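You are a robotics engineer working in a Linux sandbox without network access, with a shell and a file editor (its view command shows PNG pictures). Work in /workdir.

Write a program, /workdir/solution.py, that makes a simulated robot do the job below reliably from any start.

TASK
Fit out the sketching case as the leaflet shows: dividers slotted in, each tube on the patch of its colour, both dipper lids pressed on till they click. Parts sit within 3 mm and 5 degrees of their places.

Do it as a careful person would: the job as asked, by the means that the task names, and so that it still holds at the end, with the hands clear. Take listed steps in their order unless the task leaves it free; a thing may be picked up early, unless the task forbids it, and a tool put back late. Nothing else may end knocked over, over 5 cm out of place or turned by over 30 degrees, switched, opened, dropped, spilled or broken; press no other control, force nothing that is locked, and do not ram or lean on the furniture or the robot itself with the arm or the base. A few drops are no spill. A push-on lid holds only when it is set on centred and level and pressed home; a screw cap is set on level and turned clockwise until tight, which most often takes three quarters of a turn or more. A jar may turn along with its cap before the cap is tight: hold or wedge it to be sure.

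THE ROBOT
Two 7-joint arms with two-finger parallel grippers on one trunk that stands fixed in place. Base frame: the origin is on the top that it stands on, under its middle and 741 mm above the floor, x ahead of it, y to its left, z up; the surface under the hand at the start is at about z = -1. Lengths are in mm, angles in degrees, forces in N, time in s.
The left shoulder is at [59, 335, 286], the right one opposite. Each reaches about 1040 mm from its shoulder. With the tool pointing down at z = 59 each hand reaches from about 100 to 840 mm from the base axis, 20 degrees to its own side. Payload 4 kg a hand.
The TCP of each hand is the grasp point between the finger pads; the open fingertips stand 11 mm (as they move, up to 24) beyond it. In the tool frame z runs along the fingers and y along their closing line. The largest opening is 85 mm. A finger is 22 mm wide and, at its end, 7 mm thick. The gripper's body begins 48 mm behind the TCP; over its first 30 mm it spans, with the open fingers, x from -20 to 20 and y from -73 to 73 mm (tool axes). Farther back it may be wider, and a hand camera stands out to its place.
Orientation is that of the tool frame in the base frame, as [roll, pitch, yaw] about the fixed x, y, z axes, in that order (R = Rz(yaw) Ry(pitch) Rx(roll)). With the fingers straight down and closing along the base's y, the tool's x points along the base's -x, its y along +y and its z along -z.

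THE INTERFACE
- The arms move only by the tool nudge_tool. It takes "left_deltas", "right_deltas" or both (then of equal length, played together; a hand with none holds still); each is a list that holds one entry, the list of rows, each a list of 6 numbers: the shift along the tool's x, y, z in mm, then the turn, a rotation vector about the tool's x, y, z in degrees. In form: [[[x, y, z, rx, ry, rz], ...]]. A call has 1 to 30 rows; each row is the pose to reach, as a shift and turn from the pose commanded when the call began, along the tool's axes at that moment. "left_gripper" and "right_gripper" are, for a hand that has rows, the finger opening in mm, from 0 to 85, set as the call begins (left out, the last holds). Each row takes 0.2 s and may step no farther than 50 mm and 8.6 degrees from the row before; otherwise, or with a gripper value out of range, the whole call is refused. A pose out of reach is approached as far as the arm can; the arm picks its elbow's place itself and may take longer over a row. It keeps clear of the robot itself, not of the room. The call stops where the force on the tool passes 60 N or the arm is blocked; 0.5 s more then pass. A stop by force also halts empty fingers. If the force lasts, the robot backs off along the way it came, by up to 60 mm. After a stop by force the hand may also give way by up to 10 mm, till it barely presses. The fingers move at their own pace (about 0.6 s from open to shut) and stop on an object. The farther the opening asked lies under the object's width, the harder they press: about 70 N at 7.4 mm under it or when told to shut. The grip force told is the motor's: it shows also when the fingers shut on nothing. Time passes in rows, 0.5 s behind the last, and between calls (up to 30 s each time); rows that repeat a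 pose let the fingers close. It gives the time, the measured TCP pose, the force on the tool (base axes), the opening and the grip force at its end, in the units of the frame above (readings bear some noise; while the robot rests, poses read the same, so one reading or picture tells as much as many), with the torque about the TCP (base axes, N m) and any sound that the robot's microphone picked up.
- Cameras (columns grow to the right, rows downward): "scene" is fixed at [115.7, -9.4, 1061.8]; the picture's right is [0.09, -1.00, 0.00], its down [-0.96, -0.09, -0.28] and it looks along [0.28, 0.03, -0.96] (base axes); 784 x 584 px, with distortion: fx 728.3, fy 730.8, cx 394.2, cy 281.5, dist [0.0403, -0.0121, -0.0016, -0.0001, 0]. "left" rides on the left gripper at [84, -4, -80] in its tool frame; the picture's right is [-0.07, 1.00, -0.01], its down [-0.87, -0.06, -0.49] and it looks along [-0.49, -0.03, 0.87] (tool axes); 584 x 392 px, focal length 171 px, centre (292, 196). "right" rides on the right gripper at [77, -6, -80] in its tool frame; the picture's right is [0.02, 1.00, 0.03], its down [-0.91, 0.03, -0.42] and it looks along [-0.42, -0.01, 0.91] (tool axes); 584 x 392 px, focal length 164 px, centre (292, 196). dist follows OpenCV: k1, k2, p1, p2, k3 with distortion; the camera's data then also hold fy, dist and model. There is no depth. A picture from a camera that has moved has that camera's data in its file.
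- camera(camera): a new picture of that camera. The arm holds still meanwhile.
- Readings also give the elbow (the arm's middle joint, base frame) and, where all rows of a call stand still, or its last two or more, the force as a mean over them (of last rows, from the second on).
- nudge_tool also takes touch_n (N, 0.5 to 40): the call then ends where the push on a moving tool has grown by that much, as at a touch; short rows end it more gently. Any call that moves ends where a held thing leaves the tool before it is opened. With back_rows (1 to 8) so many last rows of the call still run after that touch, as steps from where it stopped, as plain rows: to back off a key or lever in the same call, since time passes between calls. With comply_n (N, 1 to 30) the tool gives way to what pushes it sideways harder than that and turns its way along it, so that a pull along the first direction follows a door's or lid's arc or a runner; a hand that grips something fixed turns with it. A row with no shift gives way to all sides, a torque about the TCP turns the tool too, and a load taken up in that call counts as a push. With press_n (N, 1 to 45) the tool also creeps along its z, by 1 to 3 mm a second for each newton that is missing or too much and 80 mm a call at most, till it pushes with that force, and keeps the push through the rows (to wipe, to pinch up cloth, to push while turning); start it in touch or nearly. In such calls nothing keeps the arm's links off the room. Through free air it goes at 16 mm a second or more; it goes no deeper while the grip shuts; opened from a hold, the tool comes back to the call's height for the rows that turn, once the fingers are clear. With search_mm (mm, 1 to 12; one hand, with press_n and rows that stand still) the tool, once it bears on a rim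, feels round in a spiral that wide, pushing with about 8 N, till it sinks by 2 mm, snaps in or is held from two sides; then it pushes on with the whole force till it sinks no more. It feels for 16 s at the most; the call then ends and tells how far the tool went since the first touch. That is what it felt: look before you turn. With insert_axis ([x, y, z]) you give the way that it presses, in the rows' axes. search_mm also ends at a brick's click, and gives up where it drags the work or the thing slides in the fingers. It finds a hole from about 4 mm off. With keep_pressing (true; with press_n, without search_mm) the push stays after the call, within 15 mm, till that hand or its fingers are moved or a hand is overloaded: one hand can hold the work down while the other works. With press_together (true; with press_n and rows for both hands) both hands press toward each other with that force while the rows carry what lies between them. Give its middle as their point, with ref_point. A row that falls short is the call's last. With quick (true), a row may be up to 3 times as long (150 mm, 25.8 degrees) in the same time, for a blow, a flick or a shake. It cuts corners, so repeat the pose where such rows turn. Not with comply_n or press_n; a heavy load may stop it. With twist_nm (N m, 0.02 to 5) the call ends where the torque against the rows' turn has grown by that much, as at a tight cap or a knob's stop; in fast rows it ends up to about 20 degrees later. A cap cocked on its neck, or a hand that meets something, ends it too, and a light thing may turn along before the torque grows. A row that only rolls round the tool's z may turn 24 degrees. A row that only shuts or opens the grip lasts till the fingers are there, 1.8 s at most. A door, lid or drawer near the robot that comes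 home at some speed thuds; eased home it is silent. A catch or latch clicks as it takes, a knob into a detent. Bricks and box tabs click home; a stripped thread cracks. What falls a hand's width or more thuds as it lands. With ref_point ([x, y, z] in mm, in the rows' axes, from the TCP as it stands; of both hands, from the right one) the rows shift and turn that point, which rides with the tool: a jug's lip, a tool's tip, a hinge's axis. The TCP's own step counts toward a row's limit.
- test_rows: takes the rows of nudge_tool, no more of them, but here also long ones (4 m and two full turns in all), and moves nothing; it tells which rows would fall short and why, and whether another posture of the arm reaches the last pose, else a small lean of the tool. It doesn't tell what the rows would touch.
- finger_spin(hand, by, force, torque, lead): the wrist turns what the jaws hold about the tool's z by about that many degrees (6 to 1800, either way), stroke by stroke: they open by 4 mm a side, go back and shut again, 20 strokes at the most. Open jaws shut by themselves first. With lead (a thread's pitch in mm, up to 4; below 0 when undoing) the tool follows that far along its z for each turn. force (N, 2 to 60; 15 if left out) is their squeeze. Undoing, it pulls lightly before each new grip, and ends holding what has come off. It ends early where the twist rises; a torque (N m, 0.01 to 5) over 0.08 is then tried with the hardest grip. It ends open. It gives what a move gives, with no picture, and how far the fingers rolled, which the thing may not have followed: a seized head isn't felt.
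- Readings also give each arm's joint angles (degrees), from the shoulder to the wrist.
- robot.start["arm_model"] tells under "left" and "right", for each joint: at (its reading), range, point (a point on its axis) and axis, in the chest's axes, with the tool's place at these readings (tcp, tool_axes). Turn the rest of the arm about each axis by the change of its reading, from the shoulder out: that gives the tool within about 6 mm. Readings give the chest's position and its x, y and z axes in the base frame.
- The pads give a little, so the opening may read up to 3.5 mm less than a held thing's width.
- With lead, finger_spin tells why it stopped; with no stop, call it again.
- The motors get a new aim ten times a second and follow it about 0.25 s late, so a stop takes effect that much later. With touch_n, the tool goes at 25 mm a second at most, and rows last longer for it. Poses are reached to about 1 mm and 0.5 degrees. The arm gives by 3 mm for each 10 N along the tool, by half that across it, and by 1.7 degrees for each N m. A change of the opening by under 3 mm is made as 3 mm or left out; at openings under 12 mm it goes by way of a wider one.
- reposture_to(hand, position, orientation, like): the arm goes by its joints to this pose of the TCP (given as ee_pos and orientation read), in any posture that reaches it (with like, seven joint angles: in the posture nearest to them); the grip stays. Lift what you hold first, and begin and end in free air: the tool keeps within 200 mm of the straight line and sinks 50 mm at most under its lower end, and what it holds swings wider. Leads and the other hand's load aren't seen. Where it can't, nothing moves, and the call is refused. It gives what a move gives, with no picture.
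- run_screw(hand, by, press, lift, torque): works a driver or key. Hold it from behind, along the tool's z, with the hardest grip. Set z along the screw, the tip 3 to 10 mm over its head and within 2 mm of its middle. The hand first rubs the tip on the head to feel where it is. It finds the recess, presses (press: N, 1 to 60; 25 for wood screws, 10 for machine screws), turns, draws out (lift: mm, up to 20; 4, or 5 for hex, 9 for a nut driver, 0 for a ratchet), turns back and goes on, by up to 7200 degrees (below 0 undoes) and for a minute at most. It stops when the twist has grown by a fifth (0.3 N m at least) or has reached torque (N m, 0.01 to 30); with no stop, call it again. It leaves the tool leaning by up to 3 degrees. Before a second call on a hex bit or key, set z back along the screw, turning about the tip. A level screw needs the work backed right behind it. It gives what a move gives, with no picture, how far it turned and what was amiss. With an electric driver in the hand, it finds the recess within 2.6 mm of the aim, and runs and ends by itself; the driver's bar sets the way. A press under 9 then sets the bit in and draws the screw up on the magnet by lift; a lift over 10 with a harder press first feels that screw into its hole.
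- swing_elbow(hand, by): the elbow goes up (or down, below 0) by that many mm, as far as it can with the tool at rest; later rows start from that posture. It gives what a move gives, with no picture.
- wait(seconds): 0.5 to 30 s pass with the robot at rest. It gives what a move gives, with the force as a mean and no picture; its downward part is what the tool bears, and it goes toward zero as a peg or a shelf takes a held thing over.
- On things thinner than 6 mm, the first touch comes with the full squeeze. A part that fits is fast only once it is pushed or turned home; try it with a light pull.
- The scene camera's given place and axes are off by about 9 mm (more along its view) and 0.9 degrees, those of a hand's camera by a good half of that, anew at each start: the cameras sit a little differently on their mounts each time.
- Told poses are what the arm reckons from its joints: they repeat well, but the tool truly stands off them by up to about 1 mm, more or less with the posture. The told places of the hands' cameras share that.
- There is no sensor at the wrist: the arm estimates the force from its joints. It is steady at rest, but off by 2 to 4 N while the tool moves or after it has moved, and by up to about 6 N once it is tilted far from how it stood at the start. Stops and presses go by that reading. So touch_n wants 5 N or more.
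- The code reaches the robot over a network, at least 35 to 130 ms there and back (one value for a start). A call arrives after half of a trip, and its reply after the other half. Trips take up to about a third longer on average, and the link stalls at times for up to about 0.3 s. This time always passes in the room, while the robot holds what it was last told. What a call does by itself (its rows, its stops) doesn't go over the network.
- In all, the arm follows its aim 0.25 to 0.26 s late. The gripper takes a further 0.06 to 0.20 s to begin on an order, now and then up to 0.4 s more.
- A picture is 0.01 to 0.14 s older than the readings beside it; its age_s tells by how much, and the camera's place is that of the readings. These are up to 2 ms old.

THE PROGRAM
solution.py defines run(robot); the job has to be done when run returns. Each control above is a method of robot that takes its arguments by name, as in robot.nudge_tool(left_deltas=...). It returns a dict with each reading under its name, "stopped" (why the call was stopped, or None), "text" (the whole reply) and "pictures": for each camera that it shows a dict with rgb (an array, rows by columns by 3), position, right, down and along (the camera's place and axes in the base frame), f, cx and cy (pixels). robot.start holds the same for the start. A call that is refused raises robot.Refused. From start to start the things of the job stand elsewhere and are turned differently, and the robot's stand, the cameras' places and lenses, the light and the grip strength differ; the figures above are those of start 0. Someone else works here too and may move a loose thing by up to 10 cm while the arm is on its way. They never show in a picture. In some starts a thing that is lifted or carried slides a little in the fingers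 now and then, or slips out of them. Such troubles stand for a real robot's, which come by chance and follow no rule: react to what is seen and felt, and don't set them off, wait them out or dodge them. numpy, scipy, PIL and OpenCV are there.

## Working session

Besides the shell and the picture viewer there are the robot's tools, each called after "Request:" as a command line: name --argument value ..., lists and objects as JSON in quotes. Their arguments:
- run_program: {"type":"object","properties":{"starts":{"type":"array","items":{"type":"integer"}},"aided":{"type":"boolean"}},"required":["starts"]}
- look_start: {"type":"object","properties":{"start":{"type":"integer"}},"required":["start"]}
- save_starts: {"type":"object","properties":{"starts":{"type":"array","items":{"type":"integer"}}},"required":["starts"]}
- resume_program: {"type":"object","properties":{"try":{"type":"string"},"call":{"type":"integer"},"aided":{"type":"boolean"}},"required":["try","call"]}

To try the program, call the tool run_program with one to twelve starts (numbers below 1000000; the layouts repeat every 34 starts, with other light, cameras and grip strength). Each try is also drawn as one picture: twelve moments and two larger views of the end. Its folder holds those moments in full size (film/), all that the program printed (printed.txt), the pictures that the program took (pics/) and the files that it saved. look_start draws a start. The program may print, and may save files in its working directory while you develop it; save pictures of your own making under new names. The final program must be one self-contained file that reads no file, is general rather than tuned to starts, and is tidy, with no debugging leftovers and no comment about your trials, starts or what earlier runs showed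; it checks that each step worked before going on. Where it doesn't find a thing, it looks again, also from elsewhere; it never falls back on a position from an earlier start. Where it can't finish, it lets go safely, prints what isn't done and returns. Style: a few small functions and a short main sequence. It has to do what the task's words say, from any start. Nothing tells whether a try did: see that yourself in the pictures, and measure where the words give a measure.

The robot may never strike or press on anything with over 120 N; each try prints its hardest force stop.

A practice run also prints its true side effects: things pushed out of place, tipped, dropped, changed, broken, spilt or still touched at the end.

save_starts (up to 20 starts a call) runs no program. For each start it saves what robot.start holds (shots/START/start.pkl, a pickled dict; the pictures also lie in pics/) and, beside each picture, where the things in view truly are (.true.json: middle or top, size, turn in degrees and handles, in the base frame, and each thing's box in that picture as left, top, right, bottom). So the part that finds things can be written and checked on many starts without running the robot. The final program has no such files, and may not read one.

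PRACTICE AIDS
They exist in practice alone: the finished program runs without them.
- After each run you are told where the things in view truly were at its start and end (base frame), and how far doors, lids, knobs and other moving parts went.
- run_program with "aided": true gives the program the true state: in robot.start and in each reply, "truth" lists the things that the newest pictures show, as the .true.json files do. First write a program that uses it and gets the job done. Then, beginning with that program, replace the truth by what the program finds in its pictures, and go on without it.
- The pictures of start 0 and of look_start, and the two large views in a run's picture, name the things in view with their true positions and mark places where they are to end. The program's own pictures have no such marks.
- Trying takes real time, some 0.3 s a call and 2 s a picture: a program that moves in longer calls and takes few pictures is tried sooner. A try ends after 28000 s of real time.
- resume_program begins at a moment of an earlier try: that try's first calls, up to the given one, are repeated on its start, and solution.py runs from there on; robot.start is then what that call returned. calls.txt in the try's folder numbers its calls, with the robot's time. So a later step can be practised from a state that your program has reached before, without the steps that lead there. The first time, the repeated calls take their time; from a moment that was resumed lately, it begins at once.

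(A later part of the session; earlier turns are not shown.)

```bash
cd /workdir && cat src/i_job.py src/z_debug.py; cat lg.sh; cat lib.py; cat build.py; cat mkdrops.py
```

```text
# ---------------------------------------------------------------- checking and correcting

SEEN_IN_SEAT = {'long divider': .42, 'lid': .35, 'white tube': .12}  # more support than the empty seat would give


def locate(bench, seat, views):
    """The part that shows in or near a seat, or None."""
    pose = bench.case.pose @ seat.pose
    others = [thing for thing in bench.around(pose[:3, 3]) if thing.shape is not seat.kind or norm(thing.position - pose[:3, 3]) > 15]
    part = identify(seat.kind, pose, views, others)
    log('SEAT', seat.kind.name, difference(pose, part.pose) * seat.kind.fixable, 'support', part.support, STATE['both'])  #D
    true_seat(bench, seat)  #D
    return part if part.support > SEEN_IN_SEAT.get(seat.kind.name, .24) else None


def misfit(bench, seat, part):
    """How far a part is from its place, as a share of the 3 mm and 5 degrees that are allowed."""
    misses = [difference(bench.case.pose @ seat.pose, part.pose @ symmetry) for symmetry in seat.kind.symmetries]
    miss = min(misses, key=norm) * seat.kind.fixable
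    miss[2] -= np.clip(miss[2], -1, 1.5)  # within what the pictures can tell of heights
    return max(norm(miss[:3]) / 3, norm(miss[3:]) / 5)


def touch_top(bench, arm, part, goal):
    """Set the fingertips on a part that lies in the case, on a spot from where it can be slid to the goal."""
    kind = part.shape
    level = shift(*(part.position - goal[:3, 3])) @ about(goal[:3, 3], rotvec(part.pose @ inverse(goal)) * UP) @ goal
    tools = [level @ kind.pressing @ turn(z=spin) for spin in range(0, 360, 90 if kind.round else 180)]
    tools = [shift(*(goal - level)[:2, 3] * share) @ tool for share in (0, .3, .6, 1) for tool in tools]
    tool = min(tools, key=lambda pose: effort(arm.pose, pose) + 99 * (finger_room([bench.case], pose, kind.straddle) < .7))
    arm.grip(kind.straddle)
    arm.travel(shift(z=40) @ tool)
    arm.feel(shift(z=4) @ tool, touch_n=5)
    if not arm.stopped:
        arm.feel(shift(z=min(0, goal[2, 3] - level[2, 3]) - 3) @ tool, speed=10, touch_n=5)


def slide_home(bench, arm, seat, part):
    """Bear lightly on a part and slide it to its place."""
    goal = bench.case.pose @ seat.pose
    touch_top(bench, arm, part, goal)
    spin = rotvec(goal @ inverse(part.pose)) * UP * (not seat.kind.round)
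    end = shift(*(goal - part.pose)[:2, 3]) @ about(part.position, spin) @ arm.pose
    force = 12 if seat.kind.family == 'divider' else 5
    arm.bear(force)
    for share in (1, .5):
        arm.feel(nudged(arm.pose, share * difference(arm.pose, shift(z=arm.pose[2, 3] - end[2, 3]) @ end)), speed=5)
    arm.bear(-force)
    bench.rise(arm)


def press_lid(bench, arm, lid):
    """Press a lid ever harder until it clicks."""
    touch_top(bench, arm, lid, lid.pose)
    start, pushed = arm.force[2], 0
    while not arm.clicked and arm.force[2] - start < 42 and pushed < 70:
        arm.bear(7)
        pushed += 7
    arm.bear(-pushed)
    bench.rise(arm)


def settle(bench, arm, seat):
    """Look at the part in its seat, press it on if it is a lid, and slide it until it is well within its limits."""
    seat.found = None
    for allowed in (.55, .55, .7, .7, .9, .9):
        views = [arm.picture()] + side_views(arm, moved(bench.case.pose, seat.pose[:3, 3]), arm.pose)
        bench.follow_case(views, [Thing(seat.kind, bench.case.pose @ seat.pose)])
        part = locate(bench, seat, views)
        if part is None:
            raise Trouble('it is not in its seat')
        off, seat.needs_click = misfit(bench, seat, part), seat.needs_click and not arm.clicked
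        if off > (2 if seat.needs_click else 5):
            break
        if seat.needs_click:
            press_lid(bench, arm, part)
        elif off > allowed:
            slide_home(bench, arm, seat, part)
        else:
            seat.found = inverse(bench.case.pose) @ part.pose
            return
    bench.note(part, fallen=True)
    raise Trouble('it does not sit as it should')


def revisit(bench, seat):
    """Go over a seat that has its part in it already, and see that it sits right."""
    arm, part = bench.open_arm, Thing(seat.kind, bench.case.pose @ seat.pose)
    bench.park(arm.partner)
    arm.grip(60)
    azimuth = heading(part.position - arm.shoulder) - 60 * arm.side
    arm.travel(shift(*part.position[:2], bench.board[2, 3] + 85) @ pointing_down(azimuth))
    bench.note(part)
    bench.lose(part)
    arm.clicked = False
    settle(bench, arm, seat)


def doubtful_seats(bench):
    """Look the whole case over, for parts that are no longer as they were left."""
    arm, doubtful = bench.open_arm, []
    bench.overview()
    arm.grip(85)
    views = [view for spot in moved(bench.case.pose, box([-70, 50], [-110, 0, 110], [0]))
             for view in arm.look(spot, 175, heading(-bench.case.pose[:, 0]))]
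    bench.follow_case(views)
    filled = [seat for seat in bench.seats if seat.found is not None and seat.kind.family != 'divider']
    for seat in filled:
        if not any(other.base is seat for other in filled):
            part = locate(bench, seat, nearest_views(views, moved(bench.case.pose, seat.pose[:3, 3]), 4) or views)
            doubtful += [seat] * (part is None or bool(misfit(bench, seat, part) > .8))
    return doubtful


# ---------------------------------------------------------------- the job

MOST_ATTEMPTS = 8


def recover(bench):
    """After a trouble: hands clear, and nothing in them."""
    for arm in 2 * sorted(bench.arms, key=lambda arm: bool(arm.held)):
        with contextlib.suppress(Trouble):
            if not arm.held and norm((arm.pose - arm.partner.pose)[:3, 3]) < 100:
                arm.move(arm.pose @ shift(z=-70), speed=60)
            bench.rise(arm)
            if arm.held:
                check_hold(bench, arm, arm.picture())
                bench.park(arm.partner)
                put_aside(bench, arm)


def attempt(step, bench, seat):
    """Try a step for a seat; after a trouble, tell of it and get ready to go on."""
    try:
        step(bench, seat)
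    except Trouble as trouble:
        log('TROUBLE', seat.kind.name, trouble); STATE['trouble'] = trouble = str(trouble)[:50]  #D
        print(f'{seat.kind.name}: {trouble}')
        recover(bench)
        dump(bench, 'retry')  #D
    except Exception as e: import traceback; log(traceback.format_exc()); print('CRASH', repr(e)[:80]); recover(bench)  #D


def put_in(bench, seat):
    """Take a part for a seat, turn it over if need be, set it in and check it."""
    arm = pick(bench, seat)
    lean = min(tilt(seat.pose @ symmetry @ inverse(arm.held.pose)) for symmetry in seat.kind.symmetries)
    if lean > (60 if seat.kind.round else 32) and seat.kind.family not in ('tube', 'brush'):
        arm = hand_over(bench, arm, seat)
    arm.clicked = False
    place(bench, arm, seat)
    settle(bench, arm, seat)


def fill(bench, seat):
    """One attempt at a seat. A part that lies nearly right in it is by turns pushed home and taken out again."""
    seat.attempts += 1
    bench.overview()
    if bench.missing(seat.kind):
        bench.look_for(seat.kind)
        if seat.needs_click and not any(bench.over_case(part.position) for part in bench.loose):
            revisit(bench, seat.base)
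    inside = [part for part in bench.loose if part.shape is seat.kind and misfit(bench, seat, part) < 5]
    if inside and (seat.attempts % 2 == 0 or seat.base and not seat.needs_click):
        bench.lose(inside[0])
        revisit(bench, seat)
    else:
        put_in(bench, seat)


def next_seat(bench):
    """The first seat of the leaflet that is empty and worth another attempt, or None."""
    return next((seat for seat in bench.seats if seat.found is None and seat.attempts < MOST_ATTEMPTS
                 and (seat.base is None or seat.base.found is not None)), None)


def fill_seats(bench):
    while seat := next_seat(bench):
        if not seat.attempts: dump(bench, seat.kind.name)  #D
        STATE['trouble'] = ''  #D
        attempt(fill, bench, seat)
        if 'nowhere' in STATE['trouble']: seat.attempts += 3  #D


def run(robot):
    bench = Bench(robot)
    try:
        bench.take_stock()
        fill_seats(bench)
        dump(bench, 'review')  #D
        for seat in doubtful_seats(bench):
            attempt(revisit, bench, seat)
        fill_seats(bench)
        bench.park_both()
        dump(bench, 'end')  #D
    except Trouble as trouble:
        print(f'Cannot go on: {trouble}')
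        recover(bench)
    undone = [seat.kind.name for seat in bench.seats or leaflet(1) if seat.found is None]
    print('Not done: ' + ', '.join(undone) if undone else 'The case is fitted out.')
def guarded(f):  #D
    def g(robot):  #D
        try: f(robot)  #D
        except Exception as e:  #D
            import traceback; log(traceback.format_exc()); print('CRASH', repr(e))  #D
    return g  #D
run = guarded(run)  #D
#!/bin/bash
# lg.sh RUN FROM-PATTERN NLINES : compact log
sed -n "/$2/,\$p" runs/$1/log.txt | head -${3:-30} | sed -E 's/ M \[[^]]*\]//; s/ J \[[^]]*\]//; s/ t [0-9.]+//; s/\((left|right) hand\): //; s/the force on the tool changed by/touch/; /^ *\. /s/([0-9]\.[0-9])[0-9]/\1/g' | cut -c1-${4:-170}
import os;os.environ["OPENBLAS_NUM_THREADS"]="1"
import pickle,glob,sys,time
from mont import mont
for f in sorted(glob.glob('/workdir/src/[a-z]_*.py')): exec(compile(open(f).read(),f,'exec'))
np.set_printoptions(suppress=True,precision=2,linewidth=200)
def data(s):
    f=sorted(glob.glob(f'/workdir/runs/0[01]*_start{s}/views.pkl'))[-1]
    D=pickle.load(open(f,'rb'));D['lens']={h:Lens() for h in ('left','right')};D['V']=[]
    for v in D['views']:
        T=shift(*v['p']);T[:3,:3]=v['R'];w=View(v,D['lens'][v['hand']],Thing(gripper(round(v['w'])),T));w.tag=v['tag'];w.hand=v['hand'];D['V'].append(w)
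    return D
STARTS=[0,1,2,3,4,5,6,7,8,9,10,11,12,13,19,24]
def draw(view,things,s=2,crop=None,reach=1.5,others=(),size=None):
    pts=[]
    for t in things:
        o=Outline(t,view,reach,others)
        pts+=[(p,(0,255,0) if st>.5 and abs(off)<.7 else (0,0,255)) for p,off,st in zip(o.pixels,o.offset,o.strength)]
    x0,y0,x1,y1=0,0,584,300
    if crop:
        c=view.project(things[0].position);x0,y0=int(c[0]-crop),int(c[1]-crop);x1,y1=x0+2*crop,y0+2*crop
    M=np.float32([[s,0,s*(.5-x0)-.5],[0,s,s*(.5-y0)-.5]])
    im=cv2.warpAffine((view.rgb*view.lens.balance).clip(0,255).astype(np.uint8)[:,:,::-1],M,(int(s*(x1-x0)),int(s*(y1-y0))),flags=cv2.INTER_CUBIC)
    for p,c in pts:
        q=np.round(M@[*p,1]).astype(int);cv2.circle(im,tuple(int(a) for a in q),1 if s>2.5 else 0,c,-1)
    return im
def plane(v,T,ra,rb,res,tick=10,gain=1.):
    A=np.arange(*ra,res);B=np.arange(*rb,res);AA,BB=np.meshgrid(A,B)
    P=moved(T,np.stack([AA,BB,0*AA],-1))
    vs=v if isinstance(v,list) else [v]
    im=np.mean([w.colours(w.project(P)) for w in vs],0)
    im=(im*gain).clip(0,255).astype(np.uint8)[:,:,::-1].copy()
    if not tick: return im
    for t in range(int(np.ceil(ra[0]/tick))*tick,int(ra[1]),tick):
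        u=int(round((t-ra[0])/res));cv2.putText(im,str(t),(u-10,12),0,.35,(0,255,255))
        for t2 in range(int(np.ceil(rb[0]/tick))*tick,int(rb[1]),tick): cv2.circle(im,(u,int(round((t2-rb[0])/res))),1,(255,255,0),-1)
    for t in range(int(np.ceil(rb[0]/tick))*tick,int(rb[1]),tick):
        u=int(round((t-rb[0])/res));cv2.putText(im,str(t),(2,u+4),0,.35,(0,255,255))
    return im
def caldata(s,f='cal2.pkl'):
    D=data(s);cal=pickle.load(open('/workdir/'+f,'rb'));D['case']={};D['sc']={}
    for h in ('left','right'):
        T,sc,m,w=cal[s,h];D['lens'][h].mount=m;D['lens'][h].balance=np.float32(np.array([185,180,170])/w);D['case'][h]=T;D['sc'][h]=sc
    D['rack'],D['loose']=('left','right') if abs(D['yaw'])<90 else ('right','left')
    return D
def dimrows(make,dims,scale,shape):
    """displacement (n,3,k) of the shape's samples per unit of each dim"""
    base=make(**dims);W=[]
    J=np.zeros((len(shape.points),3,len(dims)))
    dS=[[ (np.array(b[1],float)-np.array(a[1],float))/.01*scale for a,b in zip(base,make(**{**dims,k:dims[k]+.01}))] for k in dims]
    for i,(o,p,d) in enumerate(zip(shape.owner,shape.points,shape.along)):
        C=shape.hulls[o].points;t=(C-p)@d;on=norm(C-p-t[:,None]*d)<1e-4
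        a=np.flatnonzero(on&(t<0))[0];b=np.flatnonzero(on&(t>0))[0];f=-t[a]/(t[b]-t[a])
        J[i]=np.array([s[o][a]*(1-f)+s[o][b]*f for s in dS]).T
    return J
def fitdims(make,dims,jobs,reaches,sig=2.,cal=False,fixed=()):
    """jobs: dicts with pose, scale, views, leeway, others"""
    d0=np.array(list(dims.values()),float);dims=dict(dims);K=len(dims)
    sg=np.array([1e-4 if k in fixed else sig for k in dims])
    for reach in reaches:
        H=np.diag(1/sg**2);g=-(np.array(list(dims.values()))-d0)/sg**2;back=[];per=[]
        for j in jobs:
            sh=Shape(make(**dims),j['scale']);th=Thing(sh,j['pose']);J=dimrows(make,dims,j['scale'],sh);j['thing']=th
            O=[Outline(th,v,reach,j.get('others',())) for v in j['views']]
            A=np.vstack([np.c_[sensitivity(th.pose,o.points,o.gradients()),-sensitivity(o.view.pose,o.points,o.gradients()),(o.gradients()*(o.points-th.position)).sum(1)] for o in O])[:,:13 if cal else 6]
            B=np.vstack([np.einsum('nj,njk->nk',o.gradients()@th.pose[:3,:3],J[o.index]) for o in O])
            r=np.concatenate([o.offset for o in O]);w=np.concatenate([o.length*o.strength*(.3+.7*o.match)/(1+(o.offset/max(.3,reach/5))**2) for o in O])
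            N=inverse((A.T*w)@A+np.diag(1/np.square(j['leeway'])));AB=(A.T*w)@B;Ar=(A.T*w)@r
            Hj=(B.T*w)@B-AB.T@N@AB;gj=(B.T*w)@r-AB.T@N@Ar;H+=Hj;g+=gj;back.append((N,AB,Ar));per.append(np.linalg.solve(Hj+np.diag(1/sg**2),gj));j['mad']=np.median(abs(r[w>.1]))
        dd=np.linalg.solve(H,g);dims={k:v+x for (k,v),x in zip(dims.items(),dd)}
        for j,(N,AB,Ar) in zip(jobs,back):
            st=N@(Ar-AB@dd);j['pose']=nudged(j['pose'],st)
            if cal: L=j['views'][0].lens;L.mount=nudged(L.mount,st[6:]);j['scale']*=1+st[12]
    print(' '.join('%s=%.2f(%.2f)'%(k,v,s) for (k,v),s in zip(dims.items(),np.std(per,0))))
    return dims
def aimed(v,p,half,px=300):
    """the view re-aimed at a point, upright"""
    d=unit(p-v.pose[:3,3]);r=unit(np.cross(d,UP));T=shift(*p);T[:3,:3]=np.transpose([r,np.cross(d,r),d])
    return plane(v,T,(-half,half),(-half,half),2*half/px,0,1.15)
def truths(s):
    import json
    out=[]
    for s2 in (s%34,s%34+34):
        for f in glob.glob(f'/workdir/shots/{s2}/pics/*.true.json'):
            d=json.load(open(f));d=d if isinstance(d,list) else d['things']
            for t in d:
                if not any(t['name']==u['name'] and norm(np.subtract(t['centre'],u['centre']))<15 for u in out) and 'centre' in t: out.append(t)
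    return out
def named(name,T): return [t for t in T if all(w in t['name'] for w in name.split()) and (name!='dipper' or 'lid' not in t['name'])]
def log(*a): pass
class Fake:
    class Refused(Exception): pass
    def __init__(s,n): s.start=pickle.load(open(f'/workdir/shots/{n}/start.pkl','rb'));s.start.setdefault('stopped',None);s.start.setdefault('text','')
def fake_moves(hist):
    def rep(self,pose,joints): hist.append((self.name[0],int(abs(joints-self.joints).max())));self.pose,self.joints=pose,joints;return True
    def mv(self,*poses,**k): self.pose=poses[-1];q=self.solve(self.pose,self.joints);self.joints=q if q is not None else self.joints
    Arm.reposture=rep;Arm.move=mv;Arm.picture=lambda self: self.joints
def replay(r):
    """views of a run by call number, and a bench for it"""
    import json
    d=glob.glob(f'/workdir/runs/{r}')[0];S=pickle.load(open(d+'/state.pkl','rb'));L={};V={}
    for h,(m,w) in S['lens'].items(): L[h]=Lens();L[h].mount,L[h].balance=m,w
    class Lazy(dict):
        def __missing__(s,n):
            i,e=next((i,e) for i,e in enumerate(S['seen']) if e['n']==n);f=sorted(glob.glob(d+'/pics/*.png'),key=lambda f:int(f.split('/')[-1].split('_')[0]))[3+i][:-4];p=json.load(open(f+'.json'));p['rgb']=cv2.imread(f+'.png')[:,:,::-1]
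            v=s[n]=View(p,L[e['hand']],*([Thing(gripper(round(e['w'])),e['tool'])] if 'w' in e else []));v.number=n;v.hand=e['hand'];return v
    b=Bench.__new__(Bench);b.scale=sc=S['scale'];b.board=S['board'];b.case=Thing(Shape(empty_case(),sc),S['case']);b.ground=Thing(Shape(GROUND,sc),b.board);b.stands=Thing(Shape(stands(),sc),b.board);b.seats=leaflet(sc);b.loose=[]
    b.K={x.kind.name:x.kind for x in b.seats};b.V=Lazy();b.N=[e['n'] for e in S['seen']];b.S=S
    return b
def moment(b,call):
    M=b.S['moments'][max(c for c in b.S['moments'] if c<=call)];b.case.pose=M['case'];b.loose=[Thing(b.K[n],p) for n,p in M['loose']];b.lost={b.K[n]:Thing(b.K[n],p) for n,p in M.get('lost',{}).items()}
    for s,f in zip(b.seats,M['found']): s.found=f
    return b
def armed(b):
    """fake arms for a replayed bench"""
    b.hist=[];fake_moves(b.hist);f=Fake(0);f.start['arm_model']=b.S['model'];f.start['chest position']=b.S['chest'];b.arms=l,r=Arm(f,'left'),Arm(f,'right');l.partner,r.partner=r,l
    b.set_board(b.board);b.rack_arm,b.open_arm=(l,r) if b.board[0,0]>0 else (r,l);b.failed_grasps=[];b.overviews=[]
    def g(self,o): self.opening=o
    Arm.grip=g
    return b
import glob,sys
final='final' in sys.argv
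src=''.join(open(f).read() for f in sorted(glob.glob('/workdir/src/[a-z]_*.py')))
for a in sys.argv[1:]:
    if a.endswith('.py'): src+='\n\n'+open(a).read()
if final: src=''.join(l for l in src.splitlines(True) if not l.rstrip().endswith('#D'))
open('/workdir/solution.py','w').write(src.rstrip()+'\n');compile(src,'solution.py','exec');print(len(src.splitlines()),'lines')
"""python3 mkdrops.py starts... : builds solution.py with drops injected at these starts"""
import sys,pickle,os
keys=[list(map(float,pickle.load(open(f'shots/{n}/start.pkl','rb'))['left_ee_pos'])) for n in sys.argv[1:]]
s=open('exp/drops.py').read().replace("    rng=STATE","    if not any(norm(np.subtract(arm.robot.start['left_ee_pos'],k))<1 for k in %r): return\n    rng=STATE"%keys)
open('exp/drops_at.py','w').write(s);os.system('python3 build.py exp/drops_at.py')
```

```bash
cd /workdir && for s in 2 20 21 14; do echo "#### $s"; grep -E "SEAT|trueseat|TROUBLE|====" runs/022_start$s/log.txt | grep -E "white|brush|TROUBLE|review" | cut -c1-170 | head -50; done
```

```text
#### 2
==== white tube call 239 cpu 94.32
SEAT white tube [-5.49 2.37 1.1 -0. 0.12 2.85] support 0.26 [0.26 0.31]
trueseat white tube [-3.82 2.39 4.31] yaw 2.09 tilt 7
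SEAT white tube [-0.85 -0.46 0.22 -0.01 0.04 -3.34] support 0.14 [0.14 0.14]
trueseat white tube [ 0.2 -0.1 3.86] yaw -3.94 tilt 7
SEAT white tube [-1.1 -3.67 0.59 0. -0.01 -1.25] support 0.21 [0.21 0.21]
trueseat white tube [ 0.72 -3.89 3.62] yaw 0.09 tilt 7
SEAT white tube [ -0.09 0.68 1.78 -30.3 3.64 -2.99] support 0.28 [0.2 0.28]
trueseat white tube [ 1.35 -2.07 3.75] yaw 2.06 tilt 7
TROUBLE white tube it does not sit as it should
TROUBLE white tube neither hand can take it
TROUBLE white tube neither hand can take it
TROUBLE white tube neither hand can take it
TROUBLE white tube neither hand can take it
TROUBLE white tube neither hand can take it
TROUBLE white tube neither hand can take it
TROUBLE white tube neither hand can take it
TROUBLE yellow tube it is no longer there
==== brush call 753 cpu 352.64
SEAT brush [-0.36 -0.39 -0.11 -0. 0.85 -0.04] support 0.59 [0.59 0.59]
trueseat brush [-1.27 -0.27 0.8 ] yaw -0.0 tilt 9
==== brush call 783 cpu 357.83
SEAT brush [ 1.41 0.07 0.42 -0. 0.69 0.35] support 0.59 [0.59 0.59]
trueseat brush [0.49 0.31 0.81] yaw -0.02 tilt 41
==== review call 812 cpu 365.11
SEAT brush [-0.21 -0.86 -0.02 -0. -0.1 -0.02] support 0.25 [0.25 0.23]
trueseat brush [-0.54 -0.01 1.16] yaw 0.01 tilt 9
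SEAT brush [ 1.48 -0.03 0.68 -0.02 0.94 0.44] support 0.27 [0.26 0.27]
trueseat brush [1.38 0.76 1.14] yaw 0.01 tilt 41
#### 20
==== white tube call 226 cpu 96.91
SEAT white tube [-5.54 0.82 0.82 0. -0.05 0.91] support 0.34 [0.34 0.4 ]
trueseat white tube [-5.01 0.25 4.75] yaw 2.39 tilt 7
SEAT white tube [ -1.21 2.15 1.45 -22.82 2.19 -6.15] support 0.35 [0.25 0.35]
trueseat white tube [-0.15 -0.1 3.77] yaw -1.57 tilt 7
SEAT white tube [ -2.22 1.14 2.29 -31.75 2.42 -1.23] support 0.36 [0.21 0.36]
trueseat white tube [-1.13 0.89 4.13] yaw -0.56 tilt 7
TROUBLE white tube it does not sit as it should
TROUBLE white tube it is no longer there
TROUBLE white tube it is nowhere to be seen
TROUBLE white tube it is nowhere to be seen
==== brush call 930 cpu 329.47
SEAT brush [-0.41 -0.41 0.62 0. -0.24 0.36] support 0.22 [0.22 0.22]
trueseat brush [-0.75 -0.01 -0.15] yaw -0.6 tilt 2
TROUBLE brush it is not in its seat
SEAT brush [-0.67 -0.67 0.55 0.02 0.42 -0.04] support 0.55 [0.55 0.55]
trueseat brush [-0.6 0.53 0.75] yaw -0.39 tilt 2
==== brush call 978 cpu 374.3
SEAT brush [-0.55 -0.14 0.91 -0.02 0.52 0.64] support 0.37 [0.36 0.37]
trueseat brush [-0.83 0.39 -0.11] yaw -0.56 tilt 3
==== review call 1006 cpu 386.8
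SEAT brush [-0. -0.47 -0.56 -0.02 -1.24 -0.57] support 0.53 [0.53 0.53]
trueseat brush [-0.51 0.21 0.66] yaw -0.36 tilt 2
SEAT brush [-0.55 0.12 1.02 -0. 1.11 0.19] support 0.61 [0.59 0.61]
trueseat brush [-0.72 0.97 0.63] yaw -0.36 tilt 3
#### 21
==== white tube call 229 cpu 92.73
SEAT white tube [-3.3 -1.79 0.56 0. 0.16 -1.34] support 0.31 [0.31 0.31]
trueseat white tube [-2.88 -2.03 3.08] yaw 0.54 tilt 7
SEAT white tube [ -0.42 2.15 1.88 -27.17 3.16 -2.26] support 0.38 [0.29 0.38]
trueseat white tube [1.02 0.15 2.59] yaw 1.51 tilt 7
TROUBLE white tube it does not sit as it should
TROUBLE white tube neither hand can take it
TROUBLE white tube neither hand can take it
TROUBLE white tube neither hand can take it
TROUBLE white tube neither hand can take it
TROUBLE white tube neither hand can take it
TROUBLE white tube neither hand can take it
TROUBLE white tube neither hand can take it
==== brush call 744 cpu 285.19
SEAT brush [ 0.41 -0.22 0.68 0. 0.9 -0.04] support 0.6 [0.6 0.6]
trueseat brush [-0.56 -1.25 0.39] yaw -0.48 tilt 4
==== brush call 772 cpu 287.64
SEAT brush [ 0.64 0.15 0.55 -0. 0.64 0.11] support 0.53 [0.52 0.53]
trueseat brush [-0.28 -0.63 0.43] yaw -0.53 tilt 30
==== review call 801 cpu 292.7
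SEAT brush [ 1.13 -0.19 2.19 -0.02 0.82 -0.06] support 0.48 [0.48 0.48]
trueseat brush [-0.37 0.18 -0.32] yaw -0.47 tilt 4
SEAT brush [ 1.01 0.23 0.21 0. -0.13 0.41] support 0.44 [0.45 0.44]
trueseat brush [ 0.19 0.53 -0.32] yaw -0.47 tilt 30
#### 14
==== white tube call 227 cpu 91.91
TROUBLE white tube it needs a better grip
SEAT white tube [-4.29 -5.72 0.28 -0. 0.12 -6.26] support 0.33 [0.33 0.33]
trueseat white tube [-3.38 -5.4 3.25] yaw -7.53 tilt 7
SEAT white tube [-0.4 -5.7 -0.23 0.02 0.08 -1.62] support 0.41 [0.41 0.41]
trueseat white tube [ 0.56 -6.11 2.84] yaw -0.53 tilt 7
SEAT white tube [-1.88 2.47 0.4 0.01 0.07 4.23] support 0.42 [0.42 0.46]
trueseat white tube [-0.23 1.89 2.81] yaw 5.47 tilt 7
SEAT white tube [-1.08 -0.46 0.25 0.01 0.08 -0.4 ] support 0.4 [0.4 0.43]
trueseat white tube [ 0.04 -0.88 2.72] yaw 0.48 tilt 7
==== brush call 724 cpu 232.72
SEAT brush [-0.29 -0.33 0.47 -0.02 1.6 0.33] support 0.14 [0.14 0.14]
trueseat brush [-1.15 0.47 -0.24] yaw 0.64 tilt 1
TROUBLE brush it is not in its seat
TROUBLE brush it does not go down into its seat
TROUBLE brush it does not go down into its seat
TROUBLE brush it does not go down into its seat
TROUBLE brush it does not go down into its seat
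SEAT brush [-2.4 1.62 -0.67 -0. 0.35 2.09] support 0.25 [0.25 0.23]
trueseat brush [-0.65 5.43 5.36] yaw -0.41 tilt 109
SEAT brush [ 1.37 1.63 -1.94 0. -0.67 1.79] support 0.23 [0.24 0.23]
trueseat brush [0.21 5.6 5.48] yaw -0.4 tilt 118
TROUBLE brush it is not in its seat
TROUBLE brush it is nowhere to be seen
==== brush call 1665 cpu 693.6
TROUBLE brush it is nowhere to be seen
TROUBLE brush it is nowhere to be seen
==== review call 1816 cpu 833.55
SEAT white tube [-0.91 -0.49 -0.14 0.01 -0.2 -0.98] support 0.44 [0.44 0.58]
trueseat white tube [-0.24 -0.63 2.8 ] yaw 0.5 tilt 7
```

```bash
cd /workdir && for s in 2 20 21 14 10 12 15; do echo "#### $s"; grep -E "^(down|trueseat|gripped|====) " runs/022_start$s/log.txt | sed '/==== review/,$d' | grep -E "tube" | grep -v ==== | cut -c1-110 | sed 's/trueseat [a-z]* tube/   ->/; s/ tilt 7//' | awk '/^gripped/{printf "\n%s | ", $0; next} /^down/{sub(/down [a-z]* tube/,""); printf "%s ", $0; next} {printf "%s", $0}' ; echo; done
```

```text
#### 2

gripped white tube -0.29 17.8 |  [ -1.93 0.21 14.14 0.08 -16.09 -0.23] short 0.31    -> [-3.82 2.39 4.31] yaw 2.09   -> [ 0.2 -0.1 3.86] yaw -3.94   -> [ 0.72 -3.89 3.62] yaw 0.09   -> [ 1.35 -2.07 3.75] yaw 2.06
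gripped green tube 0.28 18.5 |  [ -0.21 -0.1 9.01 0.16 -11.33 -0.01] short -0.21    -> [ 0.76 -1.95 3.78] yaw 1.07   -> [ 1.71 -0.96 3.81] yaw 1.07
gripped blue tube 0.39 18.3 |  [-0.51 -0.24 7.44 0.03 -8.94 0.32] short 0.06    -> [ 0.44 -0.89 3.34] yaw 1.92
gripped red tube 0.88 19.1 |  [ -1.9 0.06 11.38 -0.01 -13.15 0.06] short -0.11    -> [ 0.61 -1.91 3.87] yaw -0.92   -> [ 2.9 -1.78 3.42] yaw 3.09
gripped yellow tube 0.28 18.4 |  [ -2.69 -0.39 14.02 -0.06 -17.04 0.04] short -0.22    -> [-0.66 -2.8 3.9 ] yaw 2.06   -> [-0.06 0.22 3.87] yaw 0.06   -> [1.03 0.36 3.74] yaw 1.04
#### 20

gripped white tube 0.02 19.1 |  [ -2.63 0.26 15.07 0.12 -17.92 0.09] short 0.02    -> [-5.01 0.25 4.75] yaw 2.39   -> [-0.15 -0.1 3.77] yaw -1.57   -> [-1.13 0.89 4.13] yaw -0.56
gripped green tube 0.59 19.7 |  [ -1.01 -0.71 10.11 0.36 -11.78 0.13] short -0.71    -> [0.63 1.32 4.43] yaw 0.68
gripped blue tube 0.59 18.9 |  [ -1.01 0.3 10.47 0.25 -12.76 0.04] short -0.22    -> [0.57 0.1 4.7 ] yaw -1.34
gripped red tube 0.59 18.9 |  [ -0.72 -0.16 11.05 -0.06 -12.81 0.01] short -0.46    -> [ 1.54 -2.79 4.48] yaw -0.31   -> [ 1.46 -2.86 4.28] yaw 4.68   -> [ 1.28 -2.02 4.4 ] yaw 1.68
gripped yellow tube 0.59 19.3 |  [ -1.58 -0.03 15. 0.17 -17.35 -0.1 ] short 0.39    -> [ 0.09 -0.17 4.33] yaw 1.63   -> [ 0.16 -2.26 4.46] yaw -2.37   -> [ 2.3 -3. 3.99] yaw 5.64   -> [ 2.17 -1.97 3.94] yaw 2.63
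#### 21

gripped white tube -0.19 19.8 |  [ -1.93 0.01 14.15 0.27 -19.04 -0.03] short -0.35    -> [-2.88 -2.03 3.08] yaw 0.54   -> [1.02 0.15 2.59] yaw 1.51
gripped green tube 1.2 27.8 |  [ -0.74 -0.07 22.61 0.08 -20.06 0.38] short -0.58    -> [0.71 0.53 2.51] yaw -1.48
gripped blue tube 0.13 24.4 |  [ -1.64 0.85 12.72 0.11 -15.79 -0.25] short 0.13    -> [-0.66 -1.43 2.81] yaw 0.54   -> [-0.55 -1.38 2.79] yaw 0.54
gripped red tube 0.55 26.1 |  [ -0.83 -0.26 10.88 -0.1 -14.05 0.17] short -0.17    -> [0.89 1.79 2.61] yaw -0.47
gripped yellow tube 0.18 24.7 |  [ -0.63 -0.07 8.41 -0.05 -10.04 0.07] short 0.15    -> [1.67 0.34 2.63] yaw -0.5
#### 14

gripped white tube -0.37 13.7 | 
gripped white tube 0.36 22.9 |  [ -1.27 0.27 13.13 -0.17 -15.99 0.43] short 0.14    -> [-3.38 -5.4 3.25] yaw -7.53   -> [ 0.56 -6.11 2.84] yaw -0.53   -> [-0.23 1.89 2.81] yaw 5.47   -> [ 0.04 -0.88 2.72] yaw 0.48
gripped green tube 0.7 22.7 |  [ -0.44 -0.61 27.68 -0.06 -20.43 -0.28] short 0.67    -> [-0.28 -1.35 2.75] yaw 3.49   -> [ 1.48 -0.21 2.42] yaw 0.51
gripped blue tube -0.37 17.7 |  [ -0.8 0.07 9.95 -0.25 -13.07 -0.1 ] short -0.63    -> [1.53 1.39 2.35] yaw -2.52
gripped red tube 0.23 18.1 |  [ -1.38 -0.79 10.17 -0.15 -12.92 0.11] short -0.24    -> [ 1.33 -2.19 2.55] yaw 0.49
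gripped yellow tube 0.23 17.0 |  [ -2.32 0.17 15.35 -0.11 -19.04 -0.02] short 0.67    -> [-0.71 0.34 2.69] yaw 3.47   -> [0.24 1.37 2.58] yaw -2.52   -> [ 0.49 -0.6 2.39] yaw -0.53
#### 10

gripped white tube -0.27 15.9 | 
gripped white tube 0.05 22.8 |  [ -1.4 -0.76 26.13 -0.01 -20.17 -0.23] short 0.46    -> [-4.43 4.6 4.1 ] yaw 3.32   -> [-0. -0.92 3.64] yaw 1.3
gripped green tube 0.28 22.6 |  [ -1.16 0.06 9.87 0.04 -12.08 -0.13] short -0.35    -> [0.8 0.97 3.32] yaw 1.35
gripped blue tube 0.5 23.3 | 
gripped blue tube 0.28 20.9 |  [ -1.8 -0.38 10.37 -0.06 -12.93 0. ] short -0.29    -> [ 0.02 -2.48 3.44] yaw 2.35   -> [-0.14 -1.57 3.48] yaw 2.34
gripped red tube 1.48 31.8 |  [ -1.27 -0.28 28.24 -0.11 -20.07 0.02] short 0.08    -> [ 0.57 -0.02 3.49] yaw -0.67
gripped yellow tube -0.32 15.0 |  [ -2.01 0.43 12.95 0.18 -15.89 -0.1 ] short -0.14    -> [-0.12 -2.3 3.43] yaw 1.34   -> [ 0.04 -0.4 3.56] yaw 1.32
#### 12

gripped white tube -0.07 17.2 |  [ -2.31 0.07 13.99 0.31 -17.97 -0.09] short -0.42    -> [ 0.02 -3.03 3.96] yaw -0.92   -> [1.43 0.12 3.46] yaw 1.12
gripped green tube 0.48 18.7 |  [ -1.16 -0.85 11.79 -0.27 -14. 0.09] short 0.36    -> [ 0.43 -1.7 3.61] yaw 4.06
gripped blue tube 0.55 18.3 | 
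gripped blue tube 0.08 17.7 |  [ -1.09 0.68 9.89 -0.08 -12.04 -0.08] short 0.0    -> [0.06 2.39 3.44] yaw 2.09   -> [0.78 0.27 3.52] yaw 0.09
gripped red tube 0.08 18.2 |  [ -1.99 0.78 11.34 0.28 -13.21 -0.24] short 0.45    -> [0.27 1.19 3.44] yaw -3.89   -> [ 1.76 -3.79 3.18] yaw 1.09   -> [1.15 1.15 3.54] yaw 2.1
gripped yellow tube 0.08 17.8 |  [ -1.74 0.22 14.41 -0.2 -17.31 0.15] short 0.48    -> [-0.32 2.34 3.75] yaw 3.07   -> [-0.67 1.27 3.85] yaw -2.9   -> [0.38 1.24 3.61] yaw 1.07
#### 15

gripped white tube 0.05 16.6 |  [ -1.82 0.42 13.14 -0.11 -16.19 -0.01] short -0.09    -> [3.04 1.73 3.89] yaw 1.64   -> [ 2.15 -0.21 4.24] yaw 1.61
gripped green tube 0.52 16.7 |  [ -1.58 0.21 9.93 0.03 -12.04 0.11] short -0.24    -> [-0.4 -0.97 4.36] yaw -0.48   -> [0.5 0.06 4.23] yaw 0.52
gripped blue tube 0.12 16.9 |  [ -0.43 0.14 10.45 -0.3 -11.96 -0.16] short 0.02    -> [0.78 1.49 4.25] yaw -2.47
gripped red tube 0.12 17.2 |  [ -1.71 0.49 11.01 -0.07 -11.62 -0.08] short -0.01    -> [-0.31 2.21 4.42] yaw -2.39   -> [0.96 0.13 4.41] yaw -2.42
gripped yellow tube 0.12 16.4 | 
gripped yellow tube 1.06 16.9 |  [ -1.49 0.08 26.15 0.01 -19.89 0.14] short -0.56    -> [2.32 1.87 4.13] yaw -0.46   -> [ 1.08 -1.12 4.21] yaw 2.55
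```

```bash
cd /workdir && for s in 2 20 21 ; do echo "#### $s"; sed -n '/==== white tube/,/==== blue/p' runs/022_start$s/log.txt | grep -E "^(seen|hold|truehold|gripped|down|====)" | cut -c1-170 ; done; grep -h "^down" runs/022_start{2,20,21,10}/log.txt | grep -v -E "tube|divider" | sort | cut -c1-90
```

```text
#### 2
==== white tube call 239 cpu 94.32
seen white tube [ -14.2 -356.2 3. ] yaw 141.3 tilt [5. 7.8] support 0.60 moved [-0.62 -0.1 0.64 -0.03 -0.49 0.21] [0.6 0.68] last 0.69 3
gripped white tube -0.29 17.8
hold [-0.49 0.03 -0.74 0.01 0.93 0.06] 0.55 slid [-0.43 -0. -0.54 0.02 1.5 0.13] 0.55 w -0.29 17.8
truehold white tube [-0.48 -0.38 -3.98] tilt 7 9.28
hold [-0.18 -0.26 0.18 0. 0.27 0.07] 0.6 slid [-0.13 -0.31 0.87 0.02 1.46 0.17] 0.64 w -0.29 18.1
truehold white tube [-1.62 -1.57 -4.5 ] tilt 16 23.89
hold [ 0.24 -0.07 -0.06 0. 0.27 0.12] 0.62 slid [ 0.3 -0.08 0.48 0.03 1.19 0.16] 0.64 w -0.29 18.1
truehold white tube [-1.8 -0.67 -4.36] tilt 16 24.02
down white tube [ -1.93 0.21 14.14 0.08 -16.09 -0.23] short 0.31
==== retry call 310 cpu 100.29
==== retry call 313 cpu 110.47
==== retry call 315 cpu 119.76
==== retry call 317 cpu 129.38
==== retry call 319 cpu 138.24
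==== retry call 321 cpu 147.07
==== retry call 323 cpu 157.18
==== retry call 325 cpu 166.93
==== green tube call 325 cpu 166.93
seen green tube [ 66.6 -326.4 3.5] yaw -40.7 tilt [-4.8 -7.6] support 0.70 moved [ 0.03 -0.2 0.45 -0.64 -0.38 0.57] [0.7 0.75] last 0.75 3
gripped green tube 0.28 18.5
hold [ 0.2 -0.08 -0.73 0.04 1.3 -1.12] 0.59 slid [ 0.21 -0.09 -0.75 0.14 2.09 -1.11] 0.61 w 0.28 18.4
truehold green tube [-1.71 -1.19 -3.44] tilt 10 8.94
hold [-0.32 -0.51 0.05 0.02 0.81 -0.32] 0.7 slid [-0.33 -0.48 0.19 -0.17 1.13 -0.32] 0.7 w 0.28 18.9
truehold green tube [-0.96 -1.83 -4.52] tilt 13 18.78
hold [ 0.21 0.46 0.13 0.03 0.1 -0.1 ] 0.67 slid [ 0.21 0.48 0.16 0.02 0.19 -0.09] 0.68 w 0.28 18.4
truehold green tube [-1.73 -0.28 -3.53] tilt 14 19.88
down green tube [ -0.21 -0.1 9.01 0.16 -11.33 -0.01] short -0.21
==== blue tube call 367 cpu 172.96
#### 20
==== white tube call 226 cpu 96.91
seen white tube [-197. -308. 3.] yaw 170.1 tilt [1.6 9.1] support 0.63 moved [-0.78 0.34 0.54 -0.84 -0.58 0.38] [0.63 0.73] last 0.67 2
gripped white tube 0.02 19.1
hold [ 0.26 0.29 -0.19 0.02 0.12 0.09] 0.49 slid [ 0.12 0.3 -0.87 0.01 -1.1 0.14] 0.5 w 0.02 18.7
truehold white tube [-0.67 -0.23 -4.55] tilt 7 9.17
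hold [-0.63 -0.02 -0.47 0.01 0.65 -0.21] 0.59 slid [-0.53 -0.04 -0. 0. 1.86 -0.26] 0.63 w 0.02 19.3
truehold white tube [-1.02 -0.59 -4.03] tilt 18 26.86
hold [ 0.32 -0.41 0.16 -0.01 -0.05 -0.06] 0.61 slid [ 0.43 -0.33 0.92 -0.03 1.32 -0.13] 0.64 w 0.02 18.9
truehold white tube [-0.59 -0.5 -4.32] tilt 18 26.31
down white tube [ -2.63 0.26 15.07 0.12 -17.92 0.09] short 0.02
==== retry call 281 cpu 109.23
seen white tube [ 57.5 -106.1 8.8] yaw -3.1 tilt [-0.4 -9.4] support 0.22 moved [ 3.16 3.05 -0.99 31.45 -3.04 -2.13] [0.22 0.21] last 0.27 3
==== retry call 291 cpu 118.44
==== retry call 376 cpu 192.92
==== retry call 461 cpu 265.05
==== green tube call 461 cpu 265.05
seen green tube [ 40.1 -348.5 3. ] yaw -62.9 tilt [-7.1 -5.4] support 0.74 moved [-0.17 0.17 0.43 1.65 -0.4 -0.02] [0.74 0.81] last 0.82 3
gripped green tube 0.59 19.7
hold [-0.2 -0.4 -0.68 -0.02 0.51 0.06] 0.6 slid [-0.24 -0.41 0. -0.02 1.63 0.07] 0.64 w 0.59 19.3
truehold green tube [-1.44 -1.07 -4.29] tilt 7 9.01
hold [ 0.32 -0.02 0.08 -0.02 0.01 0.16] 0.67 slid [ 0.27 0.03 0.73 -0.01 1.1 0.06] 0.72 w 0.59 19.7
truehold green tube [-1.55 -0.7 -4.74] tilt 12 19.94
hold [-0.09 -0.32 -0.19 -0.02 0.22 0.02] 0.68 slid [-0.12 -0.27 0.32 -0.01 0.97 -0.04] 0.71 w 0.59 19.2
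truehold green tube [-0.93 -0.94 -4.48] tilt 12 19.92
down green tube [ -1.01 -0.71 10.11 0.36 -11.78 0.13] short -0.71
==== blue tube call 490 cpu 269.05
#### 21
==== white tube call 229 cpu 92.73
seen white tube [ -53.3 -341.1 3.5] yaw -56.4 tilt [-8.3 -4.4] support 0.70 moved [-0.4 -0.03 -0.47 -0.37 -0.38 -0.17] [0.7 0.8] last 0.71 3
gripped white tube -0.19 19.8
hold [-0.15 -0.18 -0.14 -0. 0.27 -0.19] 0.54 slid [-0.1 -0.18 0.63 -0.02 1.74 -0.19] 0.57 w -0.19 19.4
truehold white tube [-0.46 -0.02 -3.86] tilt 7 9.43
hold [ 0.1 -0.07 0.13 -0.01 0.02 0.04] 0.62 slid [ 0.13 -0.04 1.19 -0.04 1.87 0.01] 0.66 w -0.19 19.0
truehold white tube [-1.09 0.66 -3.31] tilt 18 27.08
hold [-0.09 0.1 -0.07 -0.01 0.24 0.06] 0.63 slid [-0.06 0.14 0.68 -0.02 1.66 0.03] 0.66 w -0.19 20.1
truehold white tube [-0.81 0.92 -3.24] tilt 18 27.06
down white tube [ -1.93 0.01 14.15 0.27 -19.04 -0.03] short -0.35
==== retry call 272 cpu 97.8
==== retry call 275 cpu 107.45
==== retry call 277 cpu 117.05
==== retry call 279 cpu 126.71
==== retry call 281 cpu 136.39
==== retry call 283 cpu 146.34
==== retry call 285 cpu 156.49
==== retry call 287 cpu 167.89
==== green tube call 287 cpu 167.89
seen green tube [ 179.7 -254.6 -1.3] yaw -1.1 tilt [0.1 6. ] support 0.77 moved [ 0.6 -0.08 -0.58 5.44 -0.93 0.33] [0.77 0.77] last 0.74 3
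gripped green tube 1.2 27.8
hold [ 0.19 -0.06 0.31 0.04 0.66 -0.37] 0.61 slid [-0.04 -0.09 0.86 0.04 1.44 -0.37] 0.62 w 1.2 27.6
truehold green tube [-0.41 -0.61 -3.7 ] tilt 16 5.86
hold [ 0.18 -0.08 0.4 0.02 0.17 -0.12] 0.54 slid [-0.06 -0.12 0.87 0.09 0.91 -0.09] 0.55 w 1.2 27.8
truehold green tube [-0.4 -0.27 -3.03] tilt 19 27.98
hold [-0.48 -0.13 0.12 0.02 0.41 0.04] 0.58 slid [-0.69 -0.1 0.55 -0.06 1.03 -0.02] 0.58 w 1.2 28.0
truehold green tube [-0.64 0.39 -3.07] tilt 19 28.21
down green tube [ -0.74 -0.07 22.61 0.08 -20.06 0.38] short -0.58
==== blue tube call 317 cpu 176.11
down brush [ 0.1 -3.07 7.92 0.16 0.14 -0.11] short -0.14
down brush [ 0.42 0.31 0.88 0.15 0.02 -0.27] short 0.62
down brush [-0.16 0.1 12.25 -0.36 -0.2 0.27] short -0.16
down brush [-0.3 0.35 -0.06 0.26 0.06 0.09] short 0.0
down brush [-0.37 -0.05 3.8 -0.17 -0.19 -0.07] short -0.52
down brush [-0.56 -0.12 4.05 -0.37 -0.08 0.02] short 0.01
down brush [-0.6 -2.58 9. -0.13 -0.27 -0.23] short 1.09
down brush [-0.7 0.07 12.96 0.05 -0.05 0.08] short -0.07
down dipper [ 0.11 -0.29 5.7 -0.01 -0. 0.26] short -0.49
down dipper [-0.05 0.28 4.27 -0.07 -0.21 -0. ] short -0.34
down dipper [-0.23 -0.36 3.66 -0.14 0.22 0.13] short 0.15
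down dipper [-0.26 -0. 4.27 0.04 0.22 0.03] short 0.61
down dipper [-0.26 0.7 4.08 -0.25 0.12 -0.01] short -0.07
down dipper [-0.5 0.21 5.08 -0.05 0.19 -0.1 ] short 0.24
down dipper [-0.8 -0.54 6.21 -0.09 -0.05 -0.19] short 0.22
down dipper [0.12 0.82 6.96 0.04 0.57 0.19] short 0.91
down lid [ 0.58 -0.15 2.89 -0.1 0.13 0.11] short 0.88
down lid [-0.15 -0.44 2.02 -0.18 0.37 0.06] short 2.01
down lid [-0.19 0.05 2. -0.19 0.11 -0.04] short 1.99
down lid [-0.26 0.01 1.74 0.01 0.17 -0.04] short 1.75
down lid [-0.4 -0.34 1.16 -0.03 0.05 -0.15] short 1.16
down lid [-0.41 0.64 3.26 0.24 -0.22 0.08] short 3.31
down lid [-0.88 0.57 1.2 0.3 0.11 -0.03] short 1.2
down lid [-2.06 -1.09 2.01 0.35 0.07 -0.21] short 2.02
down soap [ 0.42 0.2 8.5 0.19 -0.03 -0.15] short 0.21
down soap [-0.08 0.03 6.88 0.18 -0.36 -0.01] short 0.88
down soap [-0.39 -0.11 6.08 0.15 -0. 0.08] short -0.3
down soap [-0.42 0.73 6.54 0.25 -0.09 -0.17] short 0.4
down sponge [ 0.06 -0.6 6.52 -0.19 -0.21 0.03] short 0.11
down sponge [ 0.14 -0.27 7.44 -0.08 -0.01 0.38] short 1.09
down sponge [ 0.29 0.8 12.44 0.1 0.07 0.13] short 0.53
down sponge [-0.32 0.36 8.95 -0.11 0.26 -0.06] short 0.97
down tape [ 0.22 -0.27 6.27 -0.4 0.05 -0.28] short 0.54
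down tape [ 0.27 0.18 7.12 -0.09 -0.1 -0.13] short 0.58
down tape [ 0.55 0.25 6.22 -0.41 -0.08 -0.1 ] short -0.11
down tape [-0.44 0.34 6.49 -0.23 0.17 -0.02] short 1.1
```

```bash
cd /workdir; cat mkresume.py exp/one.py; ls exp; cat show.py; cat seatdata.py
```

```text
"""python3 mkresume.py RUN [CALL] -> exp/state.py with restore(robot)"""
import sys,pickle,base64,glob
r=sys.argv[1];n=int(r.split('start')[1].split('_')[0])
S=pickle.load(open(f'runs/{r}/state.pkl','rb'));S.pop('seen');M=S.pop('moments',{})
if len(sys.argv)>2: k=max(c for c in M if c<=int(sys.argv[2]));S.update(M[k]);print('state of call',k)
if 'model' not in S:
    st=pickle.load(open(f'shots/{n}/start.pkl','rb'));S['model']=st['arm_model'];S['chest']=st['chest position']
open('exp/state.py','w').write('''
def restore(robot):
    import base64
    S=pickle.loads(base64.b64decode(%r))
    robot.start['arm_model']=S['model'];robot.start['chest position']=S['chest']
    b=Bench.__new__(Bench);b.arms=l,r=Arm(robot,'left'),Arm(robot,'right');l.partner,r.partner=r,l
    b.scale=sc=S['scale'];b.set_board(S['board']);b.case=Thing(Shape(empty_case(),sc),S['case']);b.ground=Thing(Shape(GROUND,sc),b.board);b.seats=leaflet(sc)
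    b.K=K={x.kind.name:x.kind for x in b.seats};b.loose=[Thing(K[n],p) for n,p in S.get('loose',())]
    for x,f in zip(b.seats,S.get('found',())): x.found=f
    b.rack_arm,b.open_arm=(l,r) if b.board[0,0]>0 else (r,l);b.lost={K[n]:Thing(K[n],p) for n,p in S.get('lost',{}).items()};b.failed_grasps=[];b.overviews=[]
    for a in b.arms: a.lens.mount,a.lens.balance=S['lens'][a.name]
    STATE['calls']=0
    return b
'''%base64.b64encode(pickle.dumps(S)).decode())
def run(robot):
    b=restore(robot);dump(b,'x');b.overview();b.arms_for=lambda p:b.arms[:1]
    arm=pick(b,next(s for s in b.seats if s.kind.name=='blue tube'))
run=guarded(run)
drops.py
drops_at.py
lid.py
one.py
probe.py
state.py
from lib import *
b=replay(sys.argv[1]);ns=[min(b.N,key=lambda k:abs(k-int(a))) for a in sys.argv[2:]]
ims=[(b.V[n].rgb*b.V[n].lens.balance).clip(0,255).astype(np.uint8)[20:350,110:480,::-1].copy() for n in ns]
mont(ims,min(3,len(ns)),'v/s.png',1.3,ns)
from lib import *
import re
def seatcases(runs,pat):
    """(run, bench, seat, views, truth) for each SEAT line"""
    for r in runs:
        b=replay(r);pics=[];k=-1;moments=sorted(b.S['moments'])
        for l in open(f'/workdir/runs/{r}/log.txt'):
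            m=re.match(r' *\. (\d+) picture',l)
            if m: pics.append(int(m[1]))
            if l.startswith('SEAT') and re.search(pat,l):
                M=b.S['moments'][max(c for c in moments if c<pics[-1])];name=l[5:l.index('[')].strip()
                for s,f in zip(b.seats,M['found']): s.found=f
                b.case.pose=M['case'];seat=next(s for s in b.seats if s.kind.name==name and s.found is None)
                ns=[n for n in pics[-3:] if n>=pics[-1]-7];V=[b.V[n] for n in ns]
                b.follow_case(V,[Thing(seat.kind,b.case.pose@seat.pose)])
                STATE['truth']=next(e for e in b.S['seen'] if e['n']==ns[-1])['truth']
                yield r,b,seat,V,true_one(seat.kind,b.case.pose@seat.pose)
```

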